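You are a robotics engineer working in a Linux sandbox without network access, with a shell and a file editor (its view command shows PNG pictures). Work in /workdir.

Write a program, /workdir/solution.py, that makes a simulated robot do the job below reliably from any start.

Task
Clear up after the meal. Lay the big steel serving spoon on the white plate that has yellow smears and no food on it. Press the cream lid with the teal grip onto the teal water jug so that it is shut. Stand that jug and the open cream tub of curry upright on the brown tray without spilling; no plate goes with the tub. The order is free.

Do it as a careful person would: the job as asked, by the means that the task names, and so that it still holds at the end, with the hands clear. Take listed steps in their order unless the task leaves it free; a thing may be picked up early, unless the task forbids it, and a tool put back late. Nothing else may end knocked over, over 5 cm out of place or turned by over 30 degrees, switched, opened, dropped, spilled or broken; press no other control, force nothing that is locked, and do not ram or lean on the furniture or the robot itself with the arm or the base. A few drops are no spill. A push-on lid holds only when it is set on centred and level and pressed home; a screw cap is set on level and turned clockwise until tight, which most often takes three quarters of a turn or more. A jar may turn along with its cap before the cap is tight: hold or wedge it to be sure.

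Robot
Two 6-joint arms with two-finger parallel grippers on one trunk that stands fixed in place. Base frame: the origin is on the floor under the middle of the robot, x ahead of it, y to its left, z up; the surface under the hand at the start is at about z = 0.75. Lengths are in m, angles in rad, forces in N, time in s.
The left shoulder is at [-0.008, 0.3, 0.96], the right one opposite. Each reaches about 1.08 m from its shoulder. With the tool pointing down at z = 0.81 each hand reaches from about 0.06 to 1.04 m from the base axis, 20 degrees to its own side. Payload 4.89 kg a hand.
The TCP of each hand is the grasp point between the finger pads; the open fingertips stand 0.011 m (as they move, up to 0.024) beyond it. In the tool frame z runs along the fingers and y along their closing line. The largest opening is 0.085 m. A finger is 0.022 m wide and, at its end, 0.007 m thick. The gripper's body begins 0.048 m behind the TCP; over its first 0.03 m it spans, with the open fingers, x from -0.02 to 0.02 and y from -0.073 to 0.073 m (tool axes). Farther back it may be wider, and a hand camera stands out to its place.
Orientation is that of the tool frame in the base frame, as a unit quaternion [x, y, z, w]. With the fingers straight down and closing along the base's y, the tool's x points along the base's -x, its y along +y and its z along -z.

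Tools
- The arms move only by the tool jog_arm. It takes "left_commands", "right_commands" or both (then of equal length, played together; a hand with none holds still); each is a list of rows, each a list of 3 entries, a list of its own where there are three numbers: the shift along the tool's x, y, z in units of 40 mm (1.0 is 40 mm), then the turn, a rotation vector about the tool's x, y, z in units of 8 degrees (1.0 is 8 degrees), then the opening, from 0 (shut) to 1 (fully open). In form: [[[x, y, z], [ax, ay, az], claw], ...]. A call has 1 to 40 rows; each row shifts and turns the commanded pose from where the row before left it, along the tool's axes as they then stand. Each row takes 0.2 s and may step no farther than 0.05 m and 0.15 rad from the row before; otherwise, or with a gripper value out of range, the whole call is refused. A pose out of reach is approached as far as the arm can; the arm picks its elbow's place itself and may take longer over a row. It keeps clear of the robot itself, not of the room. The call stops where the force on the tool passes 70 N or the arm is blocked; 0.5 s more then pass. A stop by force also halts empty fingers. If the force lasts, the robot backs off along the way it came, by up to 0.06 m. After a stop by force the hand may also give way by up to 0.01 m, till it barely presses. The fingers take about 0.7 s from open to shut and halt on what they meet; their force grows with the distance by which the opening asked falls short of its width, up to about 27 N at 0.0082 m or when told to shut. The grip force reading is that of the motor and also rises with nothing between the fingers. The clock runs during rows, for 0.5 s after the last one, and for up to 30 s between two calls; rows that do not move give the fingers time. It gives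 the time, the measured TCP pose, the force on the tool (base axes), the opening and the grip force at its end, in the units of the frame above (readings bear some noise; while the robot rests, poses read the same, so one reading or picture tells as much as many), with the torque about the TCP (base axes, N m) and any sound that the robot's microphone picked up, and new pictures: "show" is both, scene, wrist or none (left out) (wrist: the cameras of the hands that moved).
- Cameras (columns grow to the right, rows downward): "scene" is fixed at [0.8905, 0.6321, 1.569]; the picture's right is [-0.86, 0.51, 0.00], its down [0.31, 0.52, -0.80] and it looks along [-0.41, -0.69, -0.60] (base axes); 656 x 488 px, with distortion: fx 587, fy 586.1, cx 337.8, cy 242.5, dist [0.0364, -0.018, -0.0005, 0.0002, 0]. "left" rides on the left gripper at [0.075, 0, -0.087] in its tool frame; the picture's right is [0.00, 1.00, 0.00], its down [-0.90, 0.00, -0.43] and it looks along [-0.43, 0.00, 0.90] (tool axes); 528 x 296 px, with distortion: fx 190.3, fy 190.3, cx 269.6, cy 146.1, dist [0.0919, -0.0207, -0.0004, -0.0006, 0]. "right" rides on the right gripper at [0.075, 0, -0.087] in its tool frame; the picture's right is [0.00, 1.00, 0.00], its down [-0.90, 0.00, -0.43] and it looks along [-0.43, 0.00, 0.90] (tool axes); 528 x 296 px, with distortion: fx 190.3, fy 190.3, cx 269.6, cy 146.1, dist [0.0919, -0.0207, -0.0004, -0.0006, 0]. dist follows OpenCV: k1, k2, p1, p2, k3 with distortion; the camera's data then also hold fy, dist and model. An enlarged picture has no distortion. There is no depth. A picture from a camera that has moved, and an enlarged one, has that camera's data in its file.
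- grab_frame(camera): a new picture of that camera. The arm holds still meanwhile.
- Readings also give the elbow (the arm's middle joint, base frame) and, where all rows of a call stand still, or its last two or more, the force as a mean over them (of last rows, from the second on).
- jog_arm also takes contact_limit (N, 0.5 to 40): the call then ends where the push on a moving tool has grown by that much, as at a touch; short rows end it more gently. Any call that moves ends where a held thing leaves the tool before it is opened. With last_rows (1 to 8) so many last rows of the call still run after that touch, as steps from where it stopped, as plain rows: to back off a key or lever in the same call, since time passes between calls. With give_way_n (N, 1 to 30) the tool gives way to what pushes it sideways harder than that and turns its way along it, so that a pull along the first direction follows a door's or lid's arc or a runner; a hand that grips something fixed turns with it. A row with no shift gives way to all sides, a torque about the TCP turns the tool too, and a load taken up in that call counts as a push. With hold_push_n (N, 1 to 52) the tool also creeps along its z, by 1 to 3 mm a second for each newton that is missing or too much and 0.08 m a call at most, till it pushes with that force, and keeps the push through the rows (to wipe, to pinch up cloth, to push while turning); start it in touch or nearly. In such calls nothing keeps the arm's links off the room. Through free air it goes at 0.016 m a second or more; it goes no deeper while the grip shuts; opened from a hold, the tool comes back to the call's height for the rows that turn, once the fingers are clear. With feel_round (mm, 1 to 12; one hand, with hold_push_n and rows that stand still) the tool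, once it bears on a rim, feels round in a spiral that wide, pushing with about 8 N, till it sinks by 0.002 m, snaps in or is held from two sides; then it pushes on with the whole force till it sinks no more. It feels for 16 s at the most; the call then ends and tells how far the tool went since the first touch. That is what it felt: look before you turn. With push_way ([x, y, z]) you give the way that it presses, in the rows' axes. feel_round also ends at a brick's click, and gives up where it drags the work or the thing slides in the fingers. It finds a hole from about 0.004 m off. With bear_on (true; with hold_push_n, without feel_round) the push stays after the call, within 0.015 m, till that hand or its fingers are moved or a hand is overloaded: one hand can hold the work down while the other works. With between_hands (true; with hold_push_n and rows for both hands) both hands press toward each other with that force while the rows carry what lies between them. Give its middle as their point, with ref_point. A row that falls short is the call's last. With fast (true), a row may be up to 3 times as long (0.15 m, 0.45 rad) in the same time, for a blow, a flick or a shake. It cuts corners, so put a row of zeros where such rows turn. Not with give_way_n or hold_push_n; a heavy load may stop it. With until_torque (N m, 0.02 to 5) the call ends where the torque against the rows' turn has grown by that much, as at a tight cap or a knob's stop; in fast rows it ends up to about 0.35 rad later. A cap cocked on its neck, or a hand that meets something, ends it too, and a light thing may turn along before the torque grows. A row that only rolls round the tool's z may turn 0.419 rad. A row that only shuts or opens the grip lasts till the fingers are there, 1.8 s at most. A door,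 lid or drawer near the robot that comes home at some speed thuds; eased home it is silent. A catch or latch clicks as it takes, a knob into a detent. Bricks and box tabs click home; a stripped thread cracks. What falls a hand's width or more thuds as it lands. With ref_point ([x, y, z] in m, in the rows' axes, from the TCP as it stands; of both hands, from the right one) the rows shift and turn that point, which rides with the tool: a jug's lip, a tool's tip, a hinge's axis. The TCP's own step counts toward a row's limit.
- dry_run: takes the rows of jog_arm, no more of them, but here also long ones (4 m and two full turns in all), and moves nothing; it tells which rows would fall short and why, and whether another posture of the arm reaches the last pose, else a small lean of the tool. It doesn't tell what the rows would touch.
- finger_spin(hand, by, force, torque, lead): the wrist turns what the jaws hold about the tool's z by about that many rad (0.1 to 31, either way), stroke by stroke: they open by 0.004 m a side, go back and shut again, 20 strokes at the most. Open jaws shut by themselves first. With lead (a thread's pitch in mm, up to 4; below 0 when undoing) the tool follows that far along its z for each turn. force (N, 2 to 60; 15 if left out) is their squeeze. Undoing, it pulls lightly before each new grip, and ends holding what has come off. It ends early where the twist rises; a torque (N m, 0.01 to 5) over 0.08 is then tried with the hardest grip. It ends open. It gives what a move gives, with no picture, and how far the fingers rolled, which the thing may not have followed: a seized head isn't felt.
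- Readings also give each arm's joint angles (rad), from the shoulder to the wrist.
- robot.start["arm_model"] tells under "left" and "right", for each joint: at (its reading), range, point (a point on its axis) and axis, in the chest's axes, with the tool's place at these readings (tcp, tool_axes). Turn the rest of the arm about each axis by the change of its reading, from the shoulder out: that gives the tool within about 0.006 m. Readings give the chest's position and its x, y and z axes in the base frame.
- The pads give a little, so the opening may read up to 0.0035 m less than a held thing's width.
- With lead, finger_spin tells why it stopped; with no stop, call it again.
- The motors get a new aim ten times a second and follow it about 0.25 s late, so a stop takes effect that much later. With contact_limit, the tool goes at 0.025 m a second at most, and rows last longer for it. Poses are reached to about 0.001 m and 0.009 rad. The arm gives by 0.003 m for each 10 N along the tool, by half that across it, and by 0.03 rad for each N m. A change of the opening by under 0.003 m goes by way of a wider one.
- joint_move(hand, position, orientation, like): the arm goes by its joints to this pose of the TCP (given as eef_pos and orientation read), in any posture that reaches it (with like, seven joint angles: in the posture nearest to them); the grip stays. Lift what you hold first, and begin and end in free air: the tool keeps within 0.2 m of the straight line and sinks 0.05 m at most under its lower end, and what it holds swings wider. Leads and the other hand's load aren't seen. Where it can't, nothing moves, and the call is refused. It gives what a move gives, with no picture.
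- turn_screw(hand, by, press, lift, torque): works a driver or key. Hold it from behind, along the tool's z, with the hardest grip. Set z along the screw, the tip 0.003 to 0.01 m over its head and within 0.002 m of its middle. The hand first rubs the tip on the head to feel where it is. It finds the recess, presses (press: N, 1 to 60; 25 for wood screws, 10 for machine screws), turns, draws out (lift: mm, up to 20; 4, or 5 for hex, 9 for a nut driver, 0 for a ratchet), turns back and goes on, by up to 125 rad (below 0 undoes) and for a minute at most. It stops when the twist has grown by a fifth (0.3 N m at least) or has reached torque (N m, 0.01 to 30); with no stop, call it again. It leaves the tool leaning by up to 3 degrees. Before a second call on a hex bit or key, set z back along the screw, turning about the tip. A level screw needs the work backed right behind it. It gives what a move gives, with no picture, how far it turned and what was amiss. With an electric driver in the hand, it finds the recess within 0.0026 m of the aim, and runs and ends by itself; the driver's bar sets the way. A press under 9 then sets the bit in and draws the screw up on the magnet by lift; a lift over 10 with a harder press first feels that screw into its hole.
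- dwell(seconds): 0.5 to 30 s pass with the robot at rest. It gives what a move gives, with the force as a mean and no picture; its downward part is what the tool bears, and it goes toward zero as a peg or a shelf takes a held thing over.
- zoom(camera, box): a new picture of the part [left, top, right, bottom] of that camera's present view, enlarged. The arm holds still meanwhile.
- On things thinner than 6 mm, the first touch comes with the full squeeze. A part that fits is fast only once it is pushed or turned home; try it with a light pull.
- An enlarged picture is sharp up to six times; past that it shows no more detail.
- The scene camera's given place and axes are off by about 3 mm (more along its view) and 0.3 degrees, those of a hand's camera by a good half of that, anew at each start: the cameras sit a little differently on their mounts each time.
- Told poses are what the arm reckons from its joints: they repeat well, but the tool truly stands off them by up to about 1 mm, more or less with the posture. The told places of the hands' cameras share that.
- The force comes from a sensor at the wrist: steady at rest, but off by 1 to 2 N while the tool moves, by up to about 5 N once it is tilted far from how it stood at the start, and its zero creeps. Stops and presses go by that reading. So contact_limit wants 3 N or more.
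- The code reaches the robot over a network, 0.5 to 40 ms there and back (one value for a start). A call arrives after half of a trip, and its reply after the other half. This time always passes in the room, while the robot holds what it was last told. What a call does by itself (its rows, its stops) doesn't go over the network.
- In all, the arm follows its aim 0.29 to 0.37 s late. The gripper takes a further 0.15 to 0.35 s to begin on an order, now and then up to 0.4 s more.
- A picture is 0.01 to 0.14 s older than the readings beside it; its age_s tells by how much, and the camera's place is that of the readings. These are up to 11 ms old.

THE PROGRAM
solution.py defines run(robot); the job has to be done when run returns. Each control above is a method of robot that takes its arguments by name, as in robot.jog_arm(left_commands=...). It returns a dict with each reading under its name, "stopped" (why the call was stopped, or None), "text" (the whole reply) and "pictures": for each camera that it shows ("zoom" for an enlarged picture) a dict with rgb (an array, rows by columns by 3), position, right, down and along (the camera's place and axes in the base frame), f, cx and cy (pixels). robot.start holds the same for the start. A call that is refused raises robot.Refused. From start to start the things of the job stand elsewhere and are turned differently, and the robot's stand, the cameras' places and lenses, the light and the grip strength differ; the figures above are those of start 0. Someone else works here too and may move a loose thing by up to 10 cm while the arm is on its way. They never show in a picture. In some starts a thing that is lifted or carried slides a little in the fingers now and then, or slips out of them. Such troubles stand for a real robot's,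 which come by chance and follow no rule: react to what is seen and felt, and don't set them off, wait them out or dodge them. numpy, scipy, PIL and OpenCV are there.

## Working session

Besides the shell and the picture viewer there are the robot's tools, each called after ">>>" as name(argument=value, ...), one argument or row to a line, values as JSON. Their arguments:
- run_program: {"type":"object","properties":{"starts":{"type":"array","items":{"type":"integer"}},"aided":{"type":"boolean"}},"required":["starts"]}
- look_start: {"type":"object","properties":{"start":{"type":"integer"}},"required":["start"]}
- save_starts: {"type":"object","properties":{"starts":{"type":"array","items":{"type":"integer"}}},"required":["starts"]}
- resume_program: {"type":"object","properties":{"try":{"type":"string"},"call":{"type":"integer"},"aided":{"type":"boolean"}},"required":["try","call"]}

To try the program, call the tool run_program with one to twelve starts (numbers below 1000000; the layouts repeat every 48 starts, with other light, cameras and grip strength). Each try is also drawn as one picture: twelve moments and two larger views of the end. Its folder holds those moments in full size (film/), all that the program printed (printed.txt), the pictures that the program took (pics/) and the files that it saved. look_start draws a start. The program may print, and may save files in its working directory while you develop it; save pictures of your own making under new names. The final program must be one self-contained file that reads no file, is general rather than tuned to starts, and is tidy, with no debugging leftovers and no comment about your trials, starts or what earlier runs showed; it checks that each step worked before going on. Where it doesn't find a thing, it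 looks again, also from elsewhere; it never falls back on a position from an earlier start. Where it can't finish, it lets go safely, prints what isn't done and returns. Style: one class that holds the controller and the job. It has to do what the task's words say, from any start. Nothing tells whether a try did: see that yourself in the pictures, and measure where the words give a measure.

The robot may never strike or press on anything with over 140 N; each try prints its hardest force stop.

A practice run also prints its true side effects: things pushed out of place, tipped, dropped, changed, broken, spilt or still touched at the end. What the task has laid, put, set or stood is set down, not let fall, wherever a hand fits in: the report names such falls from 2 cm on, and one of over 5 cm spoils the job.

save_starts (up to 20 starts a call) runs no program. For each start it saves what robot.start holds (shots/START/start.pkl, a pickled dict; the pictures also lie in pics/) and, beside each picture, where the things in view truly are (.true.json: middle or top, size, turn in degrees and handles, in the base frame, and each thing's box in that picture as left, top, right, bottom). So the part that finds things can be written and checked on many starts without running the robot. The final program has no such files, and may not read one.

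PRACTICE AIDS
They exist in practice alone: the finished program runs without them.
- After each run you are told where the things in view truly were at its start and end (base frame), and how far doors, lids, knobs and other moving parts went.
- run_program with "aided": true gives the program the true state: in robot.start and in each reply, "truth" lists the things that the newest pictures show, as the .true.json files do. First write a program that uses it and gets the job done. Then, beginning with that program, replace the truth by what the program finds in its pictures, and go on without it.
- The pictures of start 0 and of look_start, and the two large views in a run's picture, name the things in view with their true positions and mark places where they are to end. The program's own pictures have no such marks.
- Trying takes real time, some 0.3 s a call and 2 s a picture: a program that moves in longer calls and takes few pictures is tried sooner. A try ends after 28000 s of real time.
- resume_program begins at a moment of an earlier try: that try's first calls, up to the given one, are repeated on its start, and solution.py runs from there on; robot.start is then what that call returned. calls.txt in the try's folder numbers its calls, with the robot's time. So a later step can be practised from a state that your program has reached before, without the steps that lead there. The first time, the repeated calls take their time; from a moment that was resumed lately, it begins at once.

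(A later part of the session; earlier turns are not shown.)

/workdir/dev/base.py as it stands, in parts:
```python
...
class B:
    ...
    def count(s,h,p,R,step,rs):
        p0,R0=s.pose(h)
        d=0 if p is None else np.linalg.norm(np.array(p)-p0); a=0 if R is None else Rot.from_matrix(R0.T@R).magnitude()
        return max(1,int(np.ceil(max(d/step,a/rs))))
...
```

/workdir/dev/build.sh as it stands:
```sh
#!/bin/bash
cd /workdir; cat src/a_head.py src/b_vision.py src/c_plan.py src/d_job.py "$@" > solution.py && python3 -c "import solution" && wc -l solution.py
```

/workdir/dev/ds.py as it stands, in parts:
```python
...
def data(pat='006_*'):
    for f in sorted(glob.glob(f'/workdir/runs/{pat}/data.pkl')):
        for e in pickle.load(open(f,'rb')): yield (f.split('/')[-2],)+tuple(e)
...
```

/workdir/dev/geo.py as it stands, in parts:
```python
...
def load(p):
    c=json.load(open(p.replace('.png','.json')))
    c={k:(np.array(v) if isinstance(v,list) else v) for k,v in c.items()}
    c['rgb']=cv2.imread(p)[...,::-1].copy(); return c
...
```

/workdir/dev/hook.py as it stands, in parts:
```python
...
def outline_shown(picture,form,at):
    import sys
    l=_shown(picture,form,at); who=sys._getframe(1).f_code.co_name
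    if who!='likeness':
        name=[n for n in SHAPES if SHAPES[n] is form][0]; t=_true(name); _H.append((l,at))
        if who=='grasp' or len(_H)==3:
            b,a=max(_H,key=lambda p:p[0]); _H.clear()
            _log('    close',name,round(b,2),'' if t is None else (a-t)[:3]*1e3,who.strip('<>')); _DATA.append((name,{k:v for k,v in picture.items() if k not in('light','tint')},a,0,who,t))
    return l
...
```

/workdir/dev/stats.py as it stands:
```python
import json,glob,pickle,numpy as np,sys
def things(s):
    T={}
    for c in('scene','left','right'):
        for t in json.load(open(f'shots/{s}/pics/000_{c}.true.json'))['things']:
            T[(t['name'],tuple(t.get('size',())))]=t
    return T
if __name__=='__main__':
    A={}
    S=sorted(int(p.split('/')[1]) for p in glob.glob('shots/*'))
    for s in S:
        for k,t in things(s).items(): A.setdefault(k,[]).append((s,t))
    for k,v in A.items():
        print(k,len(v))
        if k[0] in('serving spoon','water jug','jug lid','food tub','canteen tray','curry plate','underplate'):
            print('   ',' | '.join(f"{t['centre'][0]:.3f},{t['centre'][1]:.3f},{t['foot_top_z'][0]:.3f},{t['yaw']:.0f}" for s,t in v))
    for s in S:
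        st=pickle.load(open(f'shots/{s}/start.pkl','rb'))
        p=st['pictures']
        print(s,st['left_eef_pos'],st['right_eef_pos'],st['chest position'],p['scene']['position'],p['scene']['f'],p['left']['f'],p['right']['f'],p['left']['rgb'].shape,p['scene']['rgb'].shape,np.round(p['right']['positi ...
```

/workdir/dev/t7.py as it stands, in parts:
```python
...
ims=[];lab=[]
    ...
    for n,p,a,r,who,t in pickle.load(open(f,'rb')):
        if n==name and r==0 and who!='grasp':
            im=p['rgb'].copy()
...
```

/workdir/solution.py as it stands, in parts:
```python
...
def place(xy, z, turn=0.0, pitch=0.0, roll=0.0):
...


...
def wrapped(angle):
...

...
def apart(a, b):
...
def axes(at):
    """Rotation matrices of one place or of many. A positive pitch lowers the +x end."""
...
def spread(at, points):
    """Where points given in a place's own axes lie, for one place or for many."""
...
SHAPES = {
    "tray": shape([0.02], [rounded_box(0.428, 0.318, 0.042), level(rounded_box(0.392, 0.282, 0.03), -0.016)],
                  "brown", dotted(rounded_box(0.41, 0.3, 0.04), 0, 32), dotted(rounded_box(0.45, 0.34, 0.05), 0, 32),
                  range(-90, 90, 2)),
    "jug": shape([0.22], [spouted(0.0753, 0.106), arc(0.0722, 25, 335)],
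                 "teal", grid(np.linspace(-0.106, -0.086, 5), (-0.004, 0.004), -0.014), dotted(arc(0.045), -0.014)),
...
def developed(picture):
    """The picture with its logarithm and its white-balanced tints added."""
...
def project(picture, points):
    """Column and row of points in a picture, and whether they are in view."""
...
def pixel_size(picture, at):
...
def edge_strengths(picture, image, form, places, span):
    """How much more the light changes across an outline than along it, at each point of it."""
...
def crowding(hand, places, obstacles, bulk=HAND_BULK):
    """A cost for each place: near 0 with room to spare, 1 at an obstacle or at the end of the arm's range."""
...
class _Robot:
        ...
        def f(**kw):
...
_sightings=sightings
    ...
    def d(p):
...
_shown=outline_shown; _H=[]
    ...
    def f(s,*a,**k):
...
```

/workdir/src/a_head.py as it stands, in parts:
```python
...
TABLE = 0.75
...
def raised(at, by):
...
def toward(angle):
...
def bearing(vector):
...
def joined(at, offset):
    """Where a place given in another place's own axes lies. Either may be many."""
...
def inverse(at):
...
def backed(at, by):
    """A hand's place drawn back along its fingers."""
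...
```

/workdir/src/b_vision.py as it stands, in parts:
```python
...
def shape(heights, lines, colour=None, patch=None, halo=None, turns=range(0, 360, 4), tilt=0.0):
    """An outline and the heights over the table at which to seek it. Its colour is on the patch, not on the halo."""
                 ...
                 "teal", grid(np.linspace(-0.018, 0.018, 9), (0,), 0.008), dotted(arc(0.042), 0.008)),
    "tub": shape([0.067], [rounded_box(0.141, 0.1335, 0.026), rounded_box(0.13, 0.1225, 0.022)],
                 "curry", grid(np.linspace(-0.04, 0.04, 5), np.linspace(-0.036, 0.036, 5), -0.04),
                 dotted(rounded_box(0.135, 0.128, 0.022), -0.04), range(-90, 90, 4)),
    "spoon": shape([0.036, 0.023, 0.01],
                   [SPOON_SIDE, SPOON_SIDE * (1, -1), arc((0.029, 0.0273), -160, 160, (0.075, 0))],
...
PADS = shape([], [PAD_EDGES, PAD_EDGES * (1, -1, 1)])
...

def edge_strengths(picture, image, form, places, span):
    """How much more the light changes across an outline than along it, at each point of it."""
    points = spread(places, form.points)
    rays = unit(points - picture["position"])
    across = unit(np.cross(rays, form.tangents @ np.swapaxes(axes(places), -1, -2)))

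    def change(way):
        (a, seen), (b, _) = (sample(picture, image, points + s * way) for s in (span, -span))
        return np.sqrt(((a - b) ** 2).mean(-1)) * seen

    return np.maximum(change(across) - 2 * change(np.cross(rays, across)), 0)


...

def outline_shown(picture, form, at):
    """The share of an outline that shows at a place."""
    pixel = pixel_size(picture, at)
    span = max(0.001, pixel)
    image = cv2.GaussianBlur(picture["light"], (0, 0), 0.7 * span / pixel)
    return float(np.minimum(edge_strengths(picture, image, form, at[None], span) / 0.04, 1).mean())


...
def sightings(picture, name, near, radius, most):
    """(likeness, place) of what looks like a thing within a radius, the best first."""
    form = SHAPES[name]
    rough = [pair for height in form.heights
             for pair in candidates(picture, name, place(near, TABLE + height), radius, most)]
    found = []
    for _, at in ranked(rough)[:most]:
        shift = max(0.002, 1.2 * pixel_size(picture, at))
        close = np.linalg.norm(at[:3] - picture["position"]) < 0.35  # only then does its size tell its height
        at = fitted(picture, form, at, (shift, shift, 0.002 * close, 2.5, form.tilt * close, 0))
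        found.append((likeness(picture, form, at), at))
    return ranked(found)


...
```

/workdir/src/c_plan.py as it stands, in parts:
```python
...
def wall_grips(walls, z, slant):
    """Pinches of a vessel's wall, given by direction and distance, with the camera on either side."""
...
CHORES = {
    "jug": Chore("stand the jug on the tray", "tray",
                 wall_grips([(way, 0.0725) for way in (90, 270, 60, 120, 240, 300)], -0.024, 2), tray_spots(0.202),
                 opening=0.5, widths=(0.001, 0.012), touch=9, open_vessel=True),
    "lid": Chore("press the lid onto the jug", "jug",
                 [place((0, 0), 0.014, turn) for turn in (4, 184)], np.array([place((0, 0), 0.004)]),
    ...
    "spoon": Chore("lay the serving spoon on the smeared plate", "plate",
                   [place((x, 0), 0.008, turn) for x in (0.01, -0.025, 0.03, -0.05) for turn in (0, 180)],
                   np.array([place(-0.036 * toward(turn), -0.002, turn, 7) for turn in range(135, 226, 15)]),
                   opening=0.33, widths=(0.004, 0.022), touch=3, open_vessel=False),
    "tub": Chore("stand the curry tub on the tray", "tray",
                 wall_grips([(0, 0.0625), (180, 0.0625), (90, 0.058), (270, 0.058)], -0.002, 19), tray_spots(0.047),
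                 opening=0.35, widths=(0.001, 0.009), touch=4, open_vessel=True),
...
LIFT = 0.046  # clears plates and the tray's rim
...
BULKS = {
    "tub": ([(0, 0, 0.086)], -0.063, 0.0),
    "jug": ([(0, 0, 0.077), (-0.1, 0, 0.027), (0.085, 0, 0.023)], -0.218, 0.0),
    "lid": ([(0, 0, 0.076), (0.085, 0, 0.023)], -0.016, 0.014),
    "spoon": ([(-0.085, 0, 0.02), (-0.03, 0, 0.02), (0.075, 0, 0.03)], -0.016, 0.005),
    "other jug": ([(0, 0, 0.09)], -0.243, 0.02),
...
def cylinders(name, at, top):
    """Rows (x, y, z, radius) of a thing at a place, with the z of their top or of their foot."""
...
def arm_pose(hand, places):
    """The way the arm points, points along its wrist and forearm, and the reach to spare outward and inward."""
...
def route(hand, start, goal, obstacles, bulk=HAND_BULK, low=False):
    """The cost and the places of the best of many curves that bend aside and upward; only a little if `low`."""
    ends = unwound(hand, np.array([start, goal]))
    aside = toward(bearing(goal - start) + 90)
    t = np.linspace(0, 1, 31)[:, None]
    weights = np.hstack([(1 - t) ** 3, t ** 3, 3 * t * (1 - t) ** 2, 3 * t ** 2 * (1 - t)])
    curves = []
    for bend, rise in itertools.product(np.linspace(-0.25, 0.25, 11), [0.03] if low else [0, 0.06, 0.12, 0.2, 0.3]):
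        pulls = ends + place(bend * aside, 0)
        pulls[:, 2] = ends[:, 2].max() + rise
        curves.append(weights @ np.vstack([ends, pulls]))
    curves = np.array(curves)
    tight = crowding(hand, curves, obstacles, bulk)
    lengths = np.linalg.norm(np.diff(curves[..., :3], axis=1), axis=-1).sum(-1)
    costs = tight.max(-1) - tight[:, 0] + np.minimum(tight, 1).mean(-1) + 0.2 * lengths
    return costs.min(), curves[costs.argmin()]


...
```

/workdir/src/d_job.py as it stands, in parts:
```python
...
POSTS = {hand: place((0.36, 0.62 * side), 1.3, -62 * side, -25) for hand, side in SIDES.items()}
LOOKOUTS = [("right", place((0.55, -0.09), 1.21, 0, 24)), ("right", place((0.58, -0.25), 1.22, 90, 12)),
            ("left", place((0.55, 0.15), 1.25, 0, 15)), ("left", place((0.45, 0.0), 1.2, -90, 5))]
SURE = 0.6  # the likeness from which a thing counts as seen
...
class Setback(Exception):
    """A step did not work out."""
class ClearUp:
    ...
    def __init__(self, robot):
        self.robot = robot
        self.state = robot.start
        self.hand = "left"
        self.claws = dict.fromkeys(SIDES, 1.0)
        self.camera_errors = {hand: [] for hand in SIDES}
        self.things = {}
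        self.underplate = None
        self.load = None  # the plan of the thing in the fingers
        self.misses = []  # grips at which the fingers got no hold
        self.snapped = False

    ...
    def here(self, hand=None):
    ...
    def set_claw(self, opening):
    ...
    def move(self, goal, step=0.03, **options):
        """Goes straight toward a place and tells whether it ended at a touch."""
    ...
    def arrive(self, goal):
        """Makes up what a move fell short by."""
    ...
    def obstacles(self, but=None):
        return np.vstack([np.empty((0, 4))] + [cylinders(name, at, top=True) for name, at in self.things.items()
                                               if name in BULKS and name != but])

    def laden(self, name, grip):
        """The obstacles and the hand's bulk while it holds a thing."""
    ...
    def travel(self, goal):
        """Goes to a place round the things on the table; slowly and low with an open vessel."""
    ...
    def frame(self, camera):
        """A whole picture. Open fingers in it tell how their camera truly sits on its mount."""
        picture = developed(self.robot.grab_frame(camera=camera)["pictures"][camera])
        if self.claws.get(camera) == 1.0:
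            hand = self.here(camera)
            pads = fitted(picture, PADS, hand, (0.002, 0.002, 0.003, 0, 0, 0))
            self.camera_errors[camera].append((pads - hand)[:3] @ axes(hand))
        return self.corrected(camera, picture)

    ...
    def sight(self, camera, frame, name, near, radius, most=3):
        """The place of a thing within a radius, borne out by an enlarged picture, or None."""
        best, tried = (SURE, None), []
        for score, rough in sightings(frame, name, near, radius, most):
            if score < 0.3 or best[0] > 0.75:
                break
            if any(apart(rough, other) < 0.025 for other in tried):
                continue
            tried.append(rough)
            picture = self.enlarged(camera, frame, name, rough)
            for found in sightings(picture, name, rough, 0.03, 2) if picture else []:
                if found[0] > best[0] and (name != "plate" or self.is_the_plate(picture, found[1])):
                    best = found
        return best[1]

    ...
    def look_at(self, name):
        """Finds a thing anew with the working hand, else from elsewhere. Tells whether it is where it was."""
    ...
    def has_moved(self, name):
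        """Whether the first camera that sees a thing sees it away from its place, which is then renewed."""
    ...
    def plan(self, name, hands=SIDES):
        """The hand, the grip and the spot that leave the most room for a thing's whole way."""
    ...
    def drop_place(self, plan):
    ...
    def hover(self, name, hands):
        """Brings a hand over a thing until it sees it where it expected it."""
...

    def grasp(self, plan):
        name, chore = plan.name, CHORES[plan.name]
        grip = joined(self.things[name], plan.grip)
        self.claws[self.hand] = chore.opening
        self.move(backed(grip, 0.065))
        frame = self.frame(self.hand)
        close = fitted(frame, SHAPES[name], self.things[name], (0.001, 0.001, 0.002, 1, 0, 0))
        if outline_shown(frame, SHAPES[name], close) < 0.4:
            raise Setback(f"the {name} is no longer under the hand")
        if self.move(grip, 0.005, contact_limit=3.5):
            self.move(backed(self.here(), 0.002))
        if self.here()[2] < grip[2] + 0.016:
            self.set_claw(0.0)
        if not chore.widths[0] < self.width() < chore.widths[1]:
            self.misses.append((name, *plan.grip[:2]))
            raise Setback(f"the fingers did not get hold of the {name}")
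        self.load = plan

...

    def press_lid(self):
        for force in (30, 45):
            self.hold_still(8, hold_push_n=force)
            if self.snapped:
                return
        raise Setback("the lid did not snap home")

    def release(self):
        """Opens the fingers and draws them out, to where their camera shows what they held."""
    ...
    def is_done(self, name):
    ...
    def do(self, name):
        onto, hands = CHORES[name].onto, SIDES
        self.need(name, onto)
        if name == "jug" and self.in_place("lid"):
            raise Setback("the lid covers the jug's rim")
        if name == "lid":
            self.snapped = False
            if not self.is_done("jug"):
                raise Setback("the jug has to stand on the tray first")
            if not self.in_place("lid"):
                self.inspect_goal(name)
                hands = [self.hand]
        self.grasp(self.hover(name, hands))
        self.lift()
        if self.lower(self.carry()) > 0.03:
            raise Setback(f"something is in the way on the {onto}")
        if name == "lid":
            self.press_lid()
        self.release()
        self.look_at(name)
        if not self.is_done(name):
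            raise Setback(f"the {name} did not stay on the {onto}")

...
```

View /workdir/view/m.png

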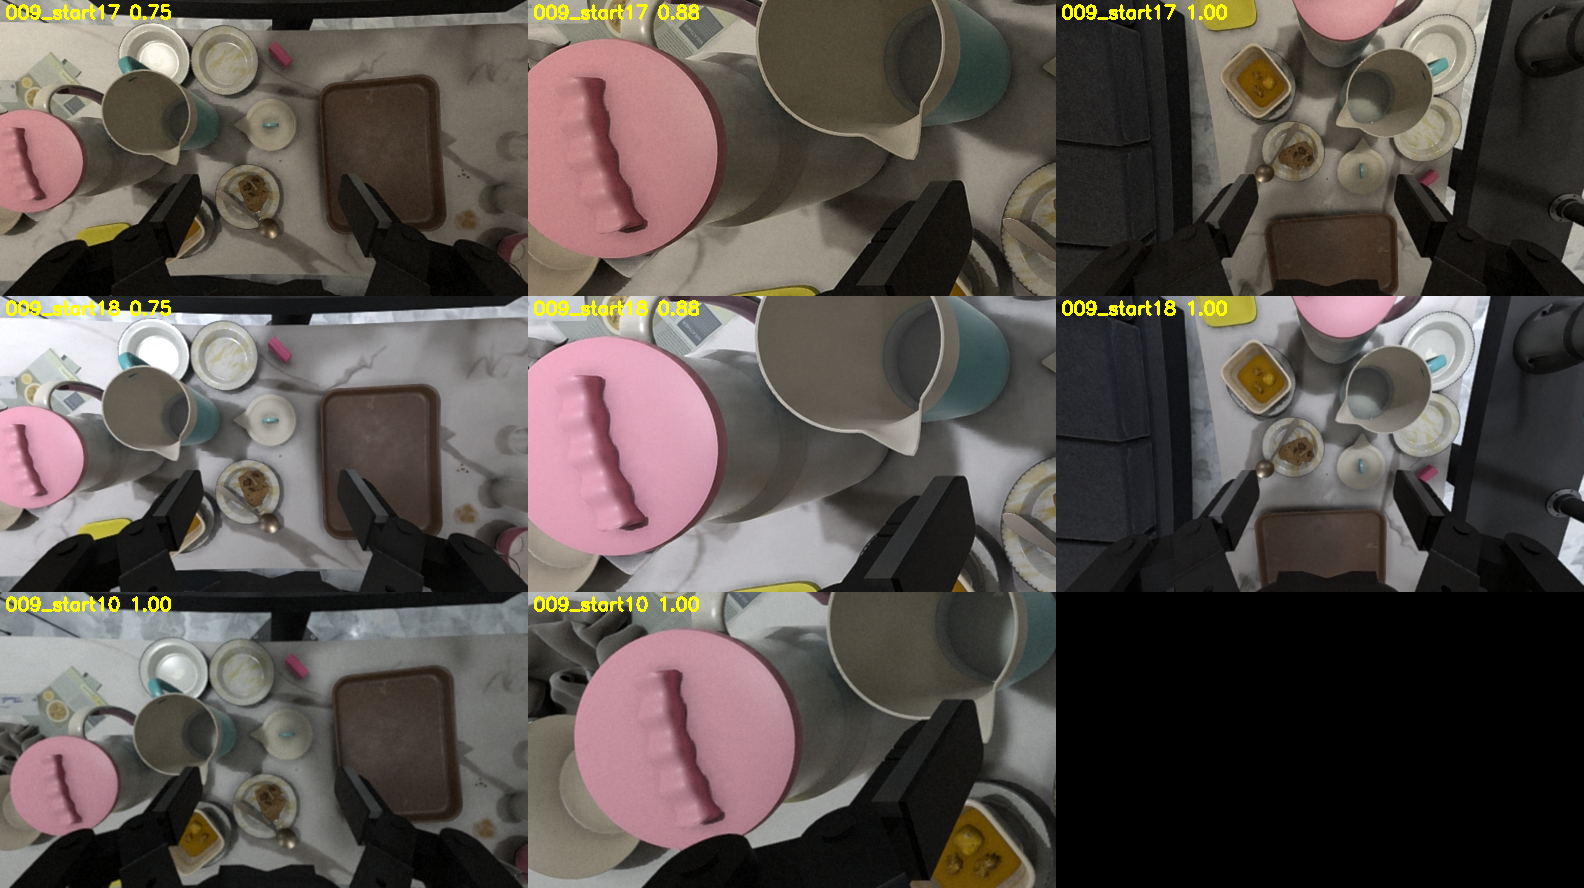

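```bash
cd /workdir && cat dev/tplan.py | head -40; cat > dev/look.py <<'EOF'
import sys,pickle,glob,itertools,json,numpy as np,cv2
sys.path.insert(0,'/workdir')
import solution as S
np.set_printoptions(precision=2,suppress=True,linewidth=200)
ims=[p['rgb'] for f in glob.glob('/workdir/runs/009_start18/data.pkl') for n,p,a,r,w,t in pickle.load(open(f,'rb')) if r==.6]
m=(np.max([i.max(-1) for i in ims],0)<60).astype(np.uint8); m[:170]=0
m=np.zeros((296,528),np.uint8)
for s in(1,-1):
    P=np.array([(199,172),(180,174),(110,228),(60,240),(0,280),(0,296),(269,296),(269,275),(160,275),(200,205)]); P[:,0]=269+s*(P[:,0]-269); cv2.fillPoly(m,[P],1)
m=cv2.dilate(m,np.ones((9,9)))
def cam(h):
    R=S.axes(h)*S.TOOL_FLIP
    return dict(position=h[:3]+R@[.075,0,-.087],right=R@[0,1,0],down=R@[-.903,0,-.43],along=R@[-.43,0,.903],f=197,cx=264,cy=148,dist=[.09,-.02,0,0,0],rgb=m)
base={'tub':(.749,-.345,.817,-52),'other jug':(.551,-.47,.993,0),'jug':(.468,-.31,.968,28),'lid':(.47,-.09,.766,-90),'spoon':(.717,-.157,.786,55),'plate':(.296,-.217,.777,0)}
pts={n:np.array([S.spread(S.place((x+dx,y+dy),z,t),S.SHAPES[n].points[::4]) for dx in(0,.05) for dy in(0,.1)]) for n,(x,y,z,t) in base.items()}
pts['tray']=np.array([S.spread(S.place((x,y),.77,0),S.SHAPES['tray'].points[::4]) for x in(.47,.63) for y in(.17,.34)])
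def vis(h):
    c=cam(h); out=[]
    for n,P in pts.items():
        u,v,s=S.project(c,P); s&=m[np.clip(v,0,295).astype(int),np.clip(u,0,527).astype(int)]==0
        if n not in('jug','other jug','tray'):
            for o in('jug','other jug'):
                C=pts[o].mean(1)[:,None]
                for z in(.85,.9,.94,base[o][2]):
                    Q=P+(c['position']-P)*((z-P[...,2])/(c['position'][2]-P[...,2]))[...,None]
                    s&=np.linalg.norm((Q-C)[...,:2],axis=-1)>.08
        out.append(s.mean(1).min())
    return np.array(out)
print(list(pts))
for hand,turns in(('right',(-15,0,15)),('right',(30,45,60)),('right',(75,90,105)),('right',(165,180)),('left',(-15,0,15)),('left',(-60,-45,-30)),('left',(-105,-90,-75))):
    R=[]
    for x,y,z,t,p in itertools.product(np.arange(.4,.72,.05),np.arange(-.35,.1,.05),(1.25,1.3),turns,(0,8,16,24,32)):
        h=S.place((x,y),z,t,p)
        if S.crowding(hand,h[None],np.empty((0,4)))[0]>.3: continue
        v=vis(h); R.append((v.min()+.3*v.mean()-.2*z,h,v))
    R.sort(key=lambda r:-r[0])
    for r in R[:3]: print(hand,r[1],r[2])
for hand,h in S.LOOKOUTS: print('now',hand,h,vis(h))
EOF
python3 dev/look.py
```

```text
import sys,pickle,time; sys.path.insert(0,'dev'); sys.path.insert(0,'.')
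import solution as S, numpy as np
from stats import things
class R: pass
for s in range(20):
    r=R(); r.start=pickle.load(open(f'shots/{s}/start.pkl','rb')); j=S.ClearUp(r)
    S._T.clear(); S._T.update({(a,b if np.isscalar(b) else (b+(0,))[0]):t for (a,b),t in things(s).items()})
    j.things={n:S._true(n) for n in S.SHAPES if S._true(n) is not None}
    sh=j.things['tub'][:2]-[.749,-.345]
    j.things.setdefault('lid',S.place(np.array([.47,-.09])+sh,.766,-90)); j.things.setdefault('plate',S.place(np.array([.296,-.217])+sh,.777,0)); j.things['plate'][3]=0
    j.things.setdefault('jug',S.place(np.array([.468,-.31])+sh,.968,28)); j.things.setdefault('other jug',S.place(np.array([.551,-.47])+sh,.993,0))
    out=[];t0=time.time()
    for n in S.CHORES:
        p=j.plan(n); out.append(f'{n} {p.hand[0]} c={p.cost:.2f} g={S.bearing(p.grip):.0f}/{p.grip[3]:.0f} s={p.spot[0]:.2f},{p.spot[1]:.2f},{p.spot[3]:.0f}')
        j.things[n]=S.joined(j.things[S.CHORES[n].onto],p.spot)
    print(s,j.things['tray'][:2],' | '.join(out),round(time.time()-t0,1))
['tub', 'other jug', 'jug', 'lid', 'spoon', 'plate', 'tray']
right [ 0.5 -0.2  1.3  0.   8.   0. ] [0.76 0.78 1.   1.   1.   0.73 0.82]
right [ 0.55 -0.2   1.3   0.   16.    0.  ] [0.71 0.78 1.   1.   0.93 0.84 0.8 ]
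right [ 0.55 -0.25  1.3   0.   16.    0.  ] [1.   0.71 1.   0.89 0.71 0.8  0.71]
right [ 0.5  -0.15  1.3  30.    8.    0.  ] [0.67 0.82 1.   1.   1.   0.71 0.69]
right [ 0.4 -0.2  1.3 45.   0.   0. ] [0.78 0.73 1.   0.93 0.67 1.   0.69]
right [ 0.4 -0.2  1.3 30.   0.   0. ] [0.64 1.   1.   0.98 1.   0.89 0.73]
right [ 0.55 -0.35  1.3  75.    0.    0.  ] [1.   0.62 1.   0.56 0.98 0.69 0.67]
right [ 0.5  -0.35  1.3  75.    0.    0.  ] [0.91 0.67 1.   0.56 0.73 0.78 0.71]
right [  0.55  -0.35   1.3  105.     0.     0.  ] [1.   0.56 1.   0.56 0.87 0.58 0.58]
right [  0.4   -0.15   1.3  180.    32.     0.  ] [1.   1.   0.87 0.93 1.   1.   0.82]
right [  0.45  -0.15   1.3  180.    24.     0.  ] [0.98 1.   0.84 1.   1.   0.96 0.82]
right [  0.4   -0.15   1.25 180.    32.     0.  ] [1.   1.   0.84 0.91 1.   1.   0.78]
left [ 0.45 -0.15  1.25  0.    0.    0.  ] [0.51 0.62 0.98 1.   1.   0.58 0.69]
left [ 0.45 -0.1   1.25 15.    0.    0.  ] [0.58 0.62 1.   1.   1.   0.49 0.76]
left [  0.5   -0.05   1.3  -15.     0.     0.  ] [0.51 0.69 1.   1.   1.   0.49 0.58]
left [  0.4  -0.    1.3 -45.    0.    0. ] [1.   0.44 0.44 1.   0.82 1.   0.47]
left [  0.4   -0.05   1.3  -45.     0.     0.  ] [1.   0.58 0.69 1.   0.8  1.   0.42]
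left [  0.45   0.05   1.3  -60.     0.     0.  ] [1.   0.49 0.53 1.   0.91 1.   0.4 ]
left [  0.45   0.05   1.3  -75.     0.     0.  ] [0.44 0.42 1.   1.   1.   0.91 0.36]
left [  0.5    0.05   1.3  -75.     0.     0.  ] [0.67 0.49 0.76 1.   1.   0.91 0.33]
left [  0.55   0.05   1.3  -90.     0.     0.  ] [0.53 0.51 0.93 1.   1.   0.78 0.33]
now right [ 0.55 -0.09  1.21  0.   24.    0.  ] [0.16 0.58 0.87 1.   1.   0.98 0.58]
now right [ 0.58 -0.25  1.22 90.   12.    0.  ] [1.   0.38 0.84 0.69 0.36 0.36 0.36]
now left [ 0.55  0.15  1.25  0.   15.    0.  ] [0.44 0.   0.47 1.   0.29 0.71 0.84]
now left [  0.45   0.     1.2  -90.     5.     0.  ] [0.   0.   0.67 1.   0.69 0.76 0.31]
```

```bash
cd /workdir && cat > dev/t9.py <<'EOF'
import sys,pickle,glob,time,numpy as np,cv2
sys.path.insert(0,'/workdir')
import solution as S
from multiprocessing import Pool
np.set_printoptions(precision=1,suppress=True,linewidth=220)
cv2.setNumThreads(1)
def fitted(pics, form, at, slack):
    random = np.random.default_rng(0)
    sight = (at[:2] - pics[0]["position"][:2]) / (at[2] - pics[0]["position"][2])
    for least,px, share in ((0.002, 1.3, 1.0), (0.0007, 0.8, 0.4)):
        V=[]
        for p in pics:
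            pixel=S.pixel_size(p,at); span=max(least,px*pixel)
            V.append((p,cv2.GaussianBlur(p["light"], (0, 0), 0.7 * span / pixel),span))
        width = np.multiply(slack, share)
        for _ in range(8):
            steps = random.normal(size=(120, 6)) * width
            tries = at + steps
            tries[:, :2] += steps[:, 2:3] * sight
            scores = sum(np.log1p(S.edge_strengths(p, im, form, tries, sp) / 0.04).mean(-1) for p,im,sp in V)
            best = np.argsort(scores)[-15:]
            at, width = tries[best].mean(0), 0.3 * width + 0.7 * np.sqrt((steps[best] ** 2).mean(0))
    return at
def job(f):
    out=[];last={}
    for n,p,a,r,who,t in pickle.load(open(f,'rb')):
        if r==.03 and t is not None and S.apart(a,t)<.02: last[n]=(p,a)
        if r==0 and who in('grasp','take') and n in last and n in sys.argv[1:]:
            z,c=S.developed(last[n][0]),S.developed(p); F=S.SHAPES[n]
            l,at=S._sightings(z,n,last[n][1],.03,2)[0]
            def e(a): d=a-t; d[3]=S.wrapped(2*d[3])/2; return d*[1e3,1e3,1e3,1,1,1]
            sl=(.001,.001,.006,1,3,0 if n=='spoon' else 3)
            b=fitted([z,c],F,at,sl)
            out.append((n,f.split('/')[-2],e(at),e(b),S._shown(z,F,b),S._shown(c,F,b)))
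    return out
R=[r for o in Pool(8).map(job,sorted(glob.glob('/workdir/runs/0*/data.pkl'))[6:]) for r in o]
for n in sys.argv[1:]:
    A=np.array([r[2] for r in R if r[0]==n]);B=np.array([r[3] for r in R if r[0]==n])
    print(n,len(A),'one view med',np.median(A,0),'max dev',np.abs(A-np.median(A,0)).max(0),'\n   two views',np.median(B,0),np.abs(B-np.median(B,0)).max(0),'sd',A.std(0),B.std(0))
for r in R:
    if r[0]=='spoon': print(r[1],r[2][:5],r[3][:5],'%.2f %.2f'%r[4:])
EOF
nproc; time python3 dev/t9.py spoon lid tub jug
```

```text
2
spoon 23 one view med [ 0.8 -0.9 -3.5  0.2 -1.4  0. ] max dev [ 4.6  6.2 11.7  0.7  4.4  0. ] 
   two views [ 0.7 -0.9 -3.4  0.3 -1.7  0. ] [ 4.4  6.  10.5  0.8 18.4  0. ] sd [1.9 2.6 3.  0.3 1.4 0. ] [1.8 2.3 2.7 0.3 3.9 0. ]
lid 14 one view med [ 1.  -0.1 -0.1 -0.1  0.   0. ] max dev [1.5 1.5 2.4 1.3 0.  0. ] 
   two views [ 1.   0.1 -1.2 -0.2 -1.3 -0.3] [1.6 1.4 2.9 0.8 1.2 0.8] sd [0.8 0.8 1.  0.4 0.  0. ] [0.8 0.7 1.2 0.3 0.4 0.3]
tub 12 one view med [ 0.4  0.3 -0.1  0.5  0.   0. ] max dev [1.4 3.1 2.  1.1 0.  0. ] 
   two views [ 0.6  0.4  0.5  0.6 -0.2 -0.3] [0.8 3.2 2.5 1.  1.  0.4] sd [0.7 1.1 1.  0.4 0.  0. ] [0.5 1.  1.  0.4 0.7 0.2]
jug 19 one view med [ 0.2  0.1  0.2 -1.2  0.   0. ] max dev [1.  0.8 1.1 1.1 0.  0. ] 
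   two views [ 0.1  0.   0.1 -1.6  0.  -0.2] [0.9 0.7 1.3 1.3 0.2 0.2] sd [0.3 0.4 0.6 0.5 0.  0. ] [0.3 0.4 0.6 0.6 0.1 0.1]
009_start10 [-1.5 -2.3 -3.9  0.6 -1.7] [-1.7 -2.  -4.1  0.6 -2. ] 0.80 0.75
009_start10 [-1.1 -2.5 -3.1 -0.3  0.6] [-1.1 -2.4 -3.3 -0.3 -0.2] 0.75 0.74
009_start10 [-0.4 -0.8 -2.8 -0.2 -0.8] [-0.6 -1.1 -4.  -0.2 -1.8] 0.78 0.56
009_start10 [ 1.5  2.7 -4.9 -0.3  1.1] [ 0.5  1.1 -1.9 -0.5  1.2] 0.70 0.65
009_start10 [  3.5  -6.  -10.8  -0.3  -1.1] [ 1.9 -3.7 -9.2 -0.2 16.7] 0.66 0.62
009_start10 [ 5.4 -7.  -2.5 -0.  -1.7] [ 4.8 -6.5  7.1  0.4 -2.6] 0.60 0.47
009_start10 [ 5.2 -6.9 -2.2 -0.1 -1.3] [ 5.2 -6.9 -1.2 -0.1 -1.5] 0.62 0.46
009_start10 [ 4.9 -6.4 -7.6 -0.5  3. ] [ 5.1 -6.7 -2.1 -0.4  3.4] 0.57 0.54
009_start13 [ 0.3 -0.  -3.   0.4 -1.9] [ 0.7 -0.  -2.9  0.4 -1.9] 0.80 0.68
009_start17 [ 1.1 -0.7 -2.3  0.6 -2.1] [ 0.8 -0.4 -2.3  0.4 -2. ] 0.75 0.71
009_start18 [ 0.8  0.  -3.4  0.6 -1.4] [-0.   0.1 -2.9  0.6 -1.8] 0.74 0.68
009_start19 [ 1.2 -1.7 -6.6  0.4 -1.8] [ 1.1 -1.6 -4.8  0.3 -1.6] 0.83 0.74
009_start19 [ 1.3 -2.2 -1.9  0.3 -0.4] [ 1.5 -1.8 -3.   0.3  0.2] 0.83 0.83
009_start19 [ 0.7  0.  -1.8  0.2 -0.7] [ 0.6  0.3 -3.1  0.2 -1.4] 0.72 0.56
009_start19 [ 1.1 -1.2 -3.9  0.1  0.1] [ 1.2 -0.9 -4.5  0.1  0.5] 0.75 0.66
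009_start2 [ 1.   0.2 -3.3  0.2 -1.7] [ 1.   0.1 -3.7  0.4 -1.7] 0.79 0.72
009_start5 [-0.2 -1.1 -3.6  0.5 -1.9] [-0.3 -0.9 -3.5  0.6 -1.8] 0.79 0.77
009_start5 [ 0.4 -0.9 -3.5 -0.1  0.2] [ 0.2 -0.9 -4.7 -0.1 -1.1] 0.81 0.77
009_start7 [-0.2  0.2 -4.3  0.5 -1.5] [-0.3  0.1 -4.   0.5 -1.9] 0.77 0.74
010_start0 [ 1.7 -0.3 -3.3  0.4 -2.2] [ 1.7 -0.3 -3.5  0.5 -1.8] 0.80 0.60
010_start1 [-0.   1.1 -6.3  0.6 -3.1] [-0.1  1.2 -3.3  0.6 -1.7] 0.78 0.73
010_start3 [-1.6  0.5 -4.1  0.4 -1.7] [-1.5  0.5 -3.4  0.3 -1.8] 0.75 0.68
010_start9 [  0.5  -4.2 -15.1   0.2   1.9] [ 1.9 -0.9 -4.6  0.7 -1.7] 0.86 0.73
real	0m16.808s
user	0m31.583s
sys	0m1.083s
```

```bash
cd /workdir && python3 dev/summ.py 009 010 | tail -1; python3 - <<'EOF'
import re
def sub(f,a,b):
    s=open(f).read(); assert s.count(a)==1,(f,a,s.count(a)); open(f,'w').write(s.replace(a,b))
V,P,J='src/b_vision.py','src/c_plan.py','src/d_job.py'
s=open(V).read()
i,j=s.index('def fitted('),s.index('def outline_shown(')
s=s[:i]+'''def fitted(pictures, form, at, slack):
    """A place moved onto the edges in some pictures; `slack` is how far each of its six numbers may be off."""
    pixels = np.array([pixel_size(picture, at) for picture in pictures])
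    random = np.random.default_rng(0)
    ray = at[:3] - pictures[0]["position"]
    for spans, share in ((np.maximum(0.002, 1.3 * pixels), 1.0), (np.maximum(0.0007, 0.8 * pixels), 0.4)):
        views = [(picture, cv2.GaussianBlur(picture["light"], (0, 0), 0.7 * span / pixel), span)
                 for picture, span, pixel in zip(pictures, spans, pixels)]
        width = np.multiply(slack, share)
        for _ in range(8):
            steps = random.normal(size=(120, 6)) * width
            tries = at + steps
            tries[:, :2] += steps[:, 2:3] * ray[:2] / ray[2]
            scores = sum(np.log1p(edge_strengths(*view, form, tries) / 0.04).mean(-1) for view in views)
            best = np.argsort(scores)[-15:]
            at, width = tries[best].mean(0), 0.3 * width + 0.7 * np.sqrt((steps[best] ** 2).mean(0))
    return at


'''+s[j:]
open(V,'w').write(s)
sub(V,'def edge_strengths(picture, image, form, places, span):','def edge_strengths(picture, image, span, form, places):')
sub(V,'edge_strengths(picture, image, form, at[None], span)','edge_strengths(picture, image, span, form, at[None])')
sub(V,'at = fitted(picture, form, at, (shift','at = fitted([picture], form, at, (shift')
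sub(V,'shape([0.036, 0.023, 0.01],','shape([0.033, 0.021, 0.009],')
sub(V,'"tub": shape([0.067],','"tub": shape([0.067, 0.084],')
sub(P,'place((x, 0), 0.008, turn) for x in (0.01, -0.025, 0.03, -0.05)','place((x, 0), 0.01, turn) for x in (-0.005, -0.03)')
sub(P,'-0.036 * toward(turn), -0.002, turn, 7','-0.036 * toward(turn), -0.005, turn, 7')
sub(P,'wall_grips([(0, 0.0625), (180, 0.0625), (90, 0.058), (270, 0.058)], -0.002, 19)','wall_grips([(0, 0.061), (180, 0.061), (90, 0.0565), (270, 0.0565)], -0.007, 19)')
sub(P,'[0.03] if low else','[0] if low else')
sub(P,'upward; only a little if `low`.','upward, or only aside if `low`.')
sub(J,'''LOOKOUTS = [("right", place((0.55, -0.09), 1.21, 0, 24)), ("right", place((0.58, -0.25), 1.22, 90, 12)),
            ("left", place((0.55, 0.15), 1.25, 0, 15)), ("left", place((0.45, 0.0), 1.2, -90, 5))]''',
'''LOOKOUTS = [("right", place((0.41, -0.15), 1.25, 172, 30)), ("right", place((0.52, -0.22), 1.28, 0, 12)),
            ("right", place((0.58, -0.25), 1.18, 90, 12)), ("left", place((0.55, 0.15), 1.25, 0, 15)),
            ("left", place((0.42, -0.02), 1.2, -45, 0))]''')
sub(J,'fitted(picture, PADS','fitted([picture], PADS')
sub(J,'''        return np.vstack([np.empty((0, 4))] + [cylinders(name, at, top=True) for name, at in self.things.items()
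                                               if name in BULKS and name != but])
''','''        """The things that stand higher than plates."""
        return np.reshape([row for name, at in self.things.items() if name in BULKS and name != but
                           for row in cylinders(name, at, top=True) if row[2] > TABLE + 0.035], (-1, 4))
''')
sub(J,'''        self.underplate = None
''','''        self.underplate = None
        self.close_up = None  # the picture that bore out the last sighting
''')
sub(J,'''                    best = found
''','''                    best, self.close_up = found, picture
''')
s=open(J).read()
i,j=s.index('    def grasp('),s.index('    def press_lid(')
s=s[:i]+'''    def measure(self, name):
        """A second, nearer view tells how high a thing lies and whether it leans."""
        frame, form = self.frame(self.hand), SHAPES[name]
        at = fitted([self.close_up, frame], form, self.things[name], (0.001, 0.001, 0.006, 1, 3, 3 * (name != "spoon")))
        if outline_shown(frame, form, at) < 0.4:
            raise Setback(f"the {name} is no longer under the hand")
        at[4:] *= np.hypot(*at[4:]) > 4
        self.things[name] = at

    def grasp(self, plan):
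        name, chore = plan.name, CHORES[plan.name]
        self.claws[self.hand] = chore.opening
        self.move(backed(joined(self.things[name], plan.grip), 0.07))
        self.measure(name)
        grip = joined(self.things[name], plan.grip)
        self.arrive(backed(grip, 0.06))
        if self.move(grip, 0.005, contact_limit=3.5):
            self.move(backed(self.here(), 0.002))
        if self.here()[2] < grip[2] + 0.018:
            self.set_claw(0.0)
        if not chore.widths[0] < self.width() < chore.widths[1]:
            self.misses.append((name, *plan.grip[:2]))
            raise Setback(f"the fingers did not get hold of the {name}")
        self.load = plan

    def seen_grip(self):
        """The grip as the hand's camera shows it, else as it was taken."""
        if self.load.name == "spoon":  # the fingers hide too much of it
            return self.load.grip
        hand, frame, form = self.here(), self.frame(self.hand), SHAPES[self.load.name]
        expected = joined(hand, inverse(self.load.grip))
        fits = [fitted([frame], form, raised(expected, -sunk), (0.003, 0.003, 0.003, 0, 0, 0))
                for sunk in (0, 0.008, 0.016, 0.024)]
        scores = [outline_shown(frame, form, at) / max(project(frame, spread(at, form.points))[2].mean(), 0.3)
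                  for at in fits]
        return joined(inverse(fits[np.argmax(scores)]), hand) if max(scores) > 0.45 else self.load.grip

    def lift(self):
        self.move(raised(self.here(), LIFT), 0.008)
        if self.seen_grip()[2] > self.load.grip[2] + 0.011:
            raise Setback(f"the {self.load.name} has slid in the fingers")

    def carry(self):
        """Brings the load over its spot and follows a goal that has been moved."""
        onto = CHORES[self.load.name].onto
        self.travel(raised(self.drop_place(self.load), LIFT))
        if onto != "jug" and self.has_moved(onto):  # the lid hides the jug, so its seat is felt
            self.travel(raised(self.drop_place(self.load), LIFT))

    def lower(self, drop):
        """Lowers the load until it is borne and tells how far over the expected height that was."""
        if not self.move(raised(drop, -0.025), 0.003, contact_limit=CHORES[self.load.name].touch):
            raise Setback(f"nothing bears the {self.load.name}")
        return self.here()[2] - drop[2]

'''+s[j:]
open(J,'w').write(s)
sub(J,'''    def press_lid(self):
''','''    def press_lid(self):
        seat = self.drop_place(self.load._replace(grip=self.seen_grip()))
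        self.arrive(raised(seat, 0.03))
        if self.lower(seat) > 0.03:
            raise Setback("the lid did not sink into the jug's mouth")
''')
sub(J,'''        self.grasp(self.hover(name, hands))
        self.lift()
        if self.lower(self.carry()) > 0.03:
            raise Setback(f"something is in the way on the {onto}")
        if name == "lid":
            self.press_lid()
        self.release()
        self.look_at(name)
''','''        plan = self.hover(name, hands)
        if self.is_done(name):
            return
        self.grasp(plan)
        self.lift()
        self.carry()
        if name == "lid":
            self.press_lid()
        elif self.lower(self.drop_place(plan)) > 0.035:
            raise Setback(f"something is in the way on the {onto}")
        self.release()
        self.look_at(name)
        if name != "lid":
            self.has_moved(onto)
''')
H='dev/hook.py'
sub(H,"_H.append((l,at))\n        if who=='grasp' or len(_H)==3:","_H.append((l if who=='measure' else l/max(project(picture,spread(at,form.points))[2].mean(),.3),at))\n        if who=='measure' or len(_H)==4:")
sub(H,"b,a=max(_H,key=lambda p:p[0]); _H.clear()","b,a=max(_H,key=lambda p:p[0]); o=max([x for x,y in _H if abs(y[2]-a[2])>.007]+[0]); _H.clear()")
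sub(H,"who.strip('<>'));","who.strip('<>'),'other',round(o,2),a[4:]);")
EOF
sed -i "s/who!='grasp'/who not in('grasp','measure')/" dev/t7.py; sed -i 's/im=p\[.rgb.\].copy()/im=p["rgb"][...,::-1].copy()/' dev/t7.py
dev/build.sh dev/hook.py
cat >> dev/tplan.py <<'EOF'
EOF
python3 - <<'EOF'
s=open('/workdir/dev/tplan.py').read()
s=s.replace("        j.things[n]=S.joined(","""        if p.cost>.4:
            ob,bulk=j.laden(n,p.grip); a,b=S.joined(j.things[n],p.grip),j.drop_place(p)
            c,path=S.route(p.hand,S.raised(a,S.LIFT),S.raised(b,S.LIFT),ob,bulk,S.CHORES[n].open_vessel)
            for nm,pl,bk in(('a',a[None],S.HAND_BULK),('b',b[None],S.HAND_BULK),('hov',S.backed(np.array([a,b]),S.HOVER),S.HAND_BULK),('path',path,bulk)):
                way,links,reach=S.arm_pose(p.hand,pl); roll=(170-np.abs(S.wrapped(pl[...,3]-way)))/500
                feet=np.concatenate([S.spread(pl,bk[:,:3]),links-(0,0,.05)],-2)[...,None,:]; radii=np.r_[bk[:,3],np.full(7,.06)][:,None]
                g=np.maximum(np.linalg.norm(feet[...,:2]-ob[:,:2],axis=-1)-radii-ob[:,3],feet[...,2]-ob[:,2])
                i=np.unravel_index(g.argmin(),g.shape)
                if g.min()<.025: out[-1]+=f' [{nm} gap {g.min():.3f} k{i[0]} part{i[1]} r{ob[i[2],3]}]'
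                if reach.min()<.025: out[-1]+=f' [{nm} reach {reach.min():.3f}]'
                if roll.min()<.025: out[-1]+=f' [{nm} roll {roll.min()*500:.0f}]'
        j.things[n]=S.joined(""")
s=s.replace("""out.append(f'{n} {p.hand[0]} c={p.cost:.2f} g={S.bearing(p.grip):.0f}/{p.grip[3]:.0f} s={p.spot[0]:.2f},{p.spot[1]:.2f},{p.spot[3]:.0f}')""","""out.append(f'{n[0]} {p.hand[0]} {p.cost:.2f} g={p.grip[0]*1e3 if n=="spoon" else S.bearing(p.grip):.0f}/{p.grip[3]:.0f} x={S.joined(j.things[S.CHORES[n].onto],p.spot)[0]:.2f}')""")
open('/workdir/dev/tplan.py','w').write(s)
EOF
python3 dev/tplan.py
```

```text
{'cost jug': (0.2, 0.5), 'lower jug': (-10.2, 1.1), 'cost lid': (2.2, 3.2), 'lower lid': (-4.3, 23.0), 'cost spoon': (0.0, 0.7), 'lower spoon': (-14.4, 12.7), 'cost tub': (0.2, 1.4), 'lower tub': (-3.2, 0.7)}
953 solution.py
0 [0.514 0.174] j r 0.38 g=90/0 x=0.41 | l r 2.22 g=0/4 x=0.41 [b gap -0.006 k0 part0 r0.077] | s r 0.32 g=-5/180 x=0.32 | t r 0.36 g=0/90 x=0.61 0.9
1 [0.558 0.251] j l 0.38 g=90/0 x=0.66 | l l 3.21 g=0/4 x=0.66 [a gap 0.000 k0 part6 r0.027] [b gap -0.006 k0 part0 r0.077] | s r 0.36 g=-5/180 x=0.37 | t l 1.36 g=180/90 x=0.46 [a reach 0.015] [path gap 0.004 k6 part4 r0.09] [path reach 0.010] 0.8
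2 [0.519 0.223] j l 0.38 g=90/0 x=0.62 | l l 3.21 g=0/4 x=0.62 [a gap 0.000 k0 part6 r0.027] [b gap -0.006 k0 part0 r0.077] | s r 0.32 g=-5/180 x=0.32 | t r 1.30 g=0/-90 x=0.42 [path gap 0.002 k7 part4 r0.09] 0.8
3 [0.568 0.219] j l 0.37 g=90/0 x=0.47 | l r 2.29 g=0/4 x=0.47 [b gap -0.006 k0 part0 r0.077] | s l 0.28 g=-5/180 x=0.32 | t r 0.36 g=0/90 x=0.67 0.8
4 [0.472 0.201] j l 0.38 g=90/0 x=0.56 | l r 2.30 g=0/4 x=0.56 [b gap -0.006 k0 part0 r0.077] | s r 0.32 g=-5/180 x=0.32 | t r 1.92 g=0/-90 x=0.37 [path gap -0.003 k23 part4 r0.027] 0.8
5 [0.498 0.342] j l 0.39 g=90/0 x=0.60 | l l 2.51 g=0/4 x=0.60 [a gap 0.012 k0 part6 r0.027] [b gap -0.006 k0 part0 r0.077] | s l 0.22 g=-5/180 x=0.32 | t l 0.81 g=180/90 x=0.40 [path gap 0.008 k5 part4 r0.09] 0.9
6 [0.602 0.172] j r 0.38 g=90/0 x=0.50 | l r 2.27 g=0/4 x=0.50 [b gap -0.006 k0 part0 r0.077] | s r 0.32 g=-5/180 x=0.32 | t r 0.37 g=0/90 x=0.70 0.8
7 [0.49 0.31] j l 0.39 g=90/0 x=0.60 | l l 3.20 g=0/4 x=0.60 [a gap 0.000 k0 part6 r0.027] [b gap -0.006 k0 part0 r0.077] | s l 0.35 g=-5/180 x=0.37 | t l 1.34 g=180/90 x=0.38 [path gap 0.002 k23 part4 r0.027] 0.8
8 [0.552 0.254] j l 0.39 g=90/0 x=0.65 | l l 2.53 g=0/4 x=0.65 [a gap 0.011 k0 part6 r0.027] [b gap -0.006 k0 part0 r0.077] | s r 0.32 g=-5/180 x=0.32 | t l 0.72 g=180/90 x=0.46 [path gap 0.011 k5 part4 r0.09] 0.8
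9 [0.518 0.27 ] j l 0.39 g=90/0 x=0.62 | l l 2.36 g=0/4 x=0.62 [a gap 0.019 k0 part6 r0.027] [b gap -0.006 k0 part0 r0.077] | s l 0.27 g=-5/180 x=0.32 | t l 0.73 g=180/90 x=0.41 [path gap 0.010 k23 part4 r0.027] 0.8
10 [0.558 0.261] j l 0.39 g=90/0 x=0.66 | l l 3.21 g=0/4 x=0.66 [a gap -0.000 k0 part6 r0.027] [b gap -0.006 k0 part0 r0.077] | s r 0.36 g=-5/180 x=0.37 | t l 1.33 g=180/90 x=0.46 [a reach 0.015] [path gap 0.004 k6 part4 r0.09] [path reach 0.010] 0.8
11 [0.516 0.29 ] j l 0.40 g=90/0 x=0.62 | l l 2.24 g=0/4 x=0.62 [b gap -0.006 k0 part0 r0.077] | s l 0.27 g=-5/180 x=0.32 | t l 0.83 g=180/270 x=0.41 [path gap 0.008 k6 part4 r0.09] 0.8
12 [0.528 0.301] j l 0.38 g=90/0 x=0.63 | l l 2.60 g=0/4 x=0.63 [a gap 0.009 k0 part6 r0.027] [b gap -0.006 k0 part0 r0.077] | s l 0.26 g=-5/180 x=0.32 | t l 0.84 g=180/270 x=0.43 [path gap 0.007 k21 part4 r0.027] 0.9
13 [0.632 0.223] j l 0.37 g=90/0 x=0.53 | l r 2.41 g=0/4 x=0.53 [b gap -0.006 k0 part0 r0.077] [hov reach 0.018] | s r 0.36 g=-5/180 x=0.37 | t r 0.67 g=0/90 x=0.73 [hov reach 0.013] [path gap 0.024 k30 part4 r0.023] 0.9
14 [0.519 0.216] j r 0.38 g=90/0 x=0.43 | l r 2.21 g=0/4 x=0.43 [b gap -0.006 k0 part0 r0.077] | s r 0.32 g=-5/180 x=0.32 | t r 0.90 g=0/90 x=0.62 [path gap 0.011 k30 part4 r0.023] 0.9
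15 [0.516 0.278] j l 0.38 g=90/0 x=0.62 | l l 3.21 g=0/4 x=0.62 [a gap 0.000 k0 part6 r0.027] [b gap -0.006 k0 part0 r0.077] | s r 0.32 g=-5/0 x=0.32 | t l 1.16 g=180/90 x=0.42 [path gap 0.003 k6 part4 r0.09] 0.9
16 [0.504 0.197] j r 0.38 g=90/0 x=0.40 | l r 2.20 g=0/4 x=0.40 [b gap -0.006 k0 part0 r0.077] | s r 0.32 g=-5/180 x=0.32 | t r 0.37 g=0/90 x=0.60 0.8
17 [0.558 0.217] j r 0.39 g=90/0 x=0.46 | l r 2.20 g=0/4 x=0.46 [b gap -0.006 k0 part0 r0.077] | s r 0.32 g=-5/180 x=0.32 | t r 0.38 g=0/90 x=0.66 0.8
18 [0.593 0.216] j l 0.38 g=90/0 x=0.49 | l r 2.21 g=0/4 x=0.49 [b gap -0.006 k0 part0 r0.077] | s r 0.32 g=-5/180 x=0.32 | t r 0.38 g=0/90 x=0.69 0.8
19 [0.533 0.261] j l 0.38 g=90/0 x=0.62 | l l 3.21 g=0/4 x=0.62 [a gap 0.000 k0 part6 r0.027] [b gap -0.006 k0 part0 r0.077] | s r 0.32 g=-5/180 x=0.32 | t l 0.99 g=180/90 x=0.44 [path gap 0.006 k6 part4 r0.09] 0.9
```

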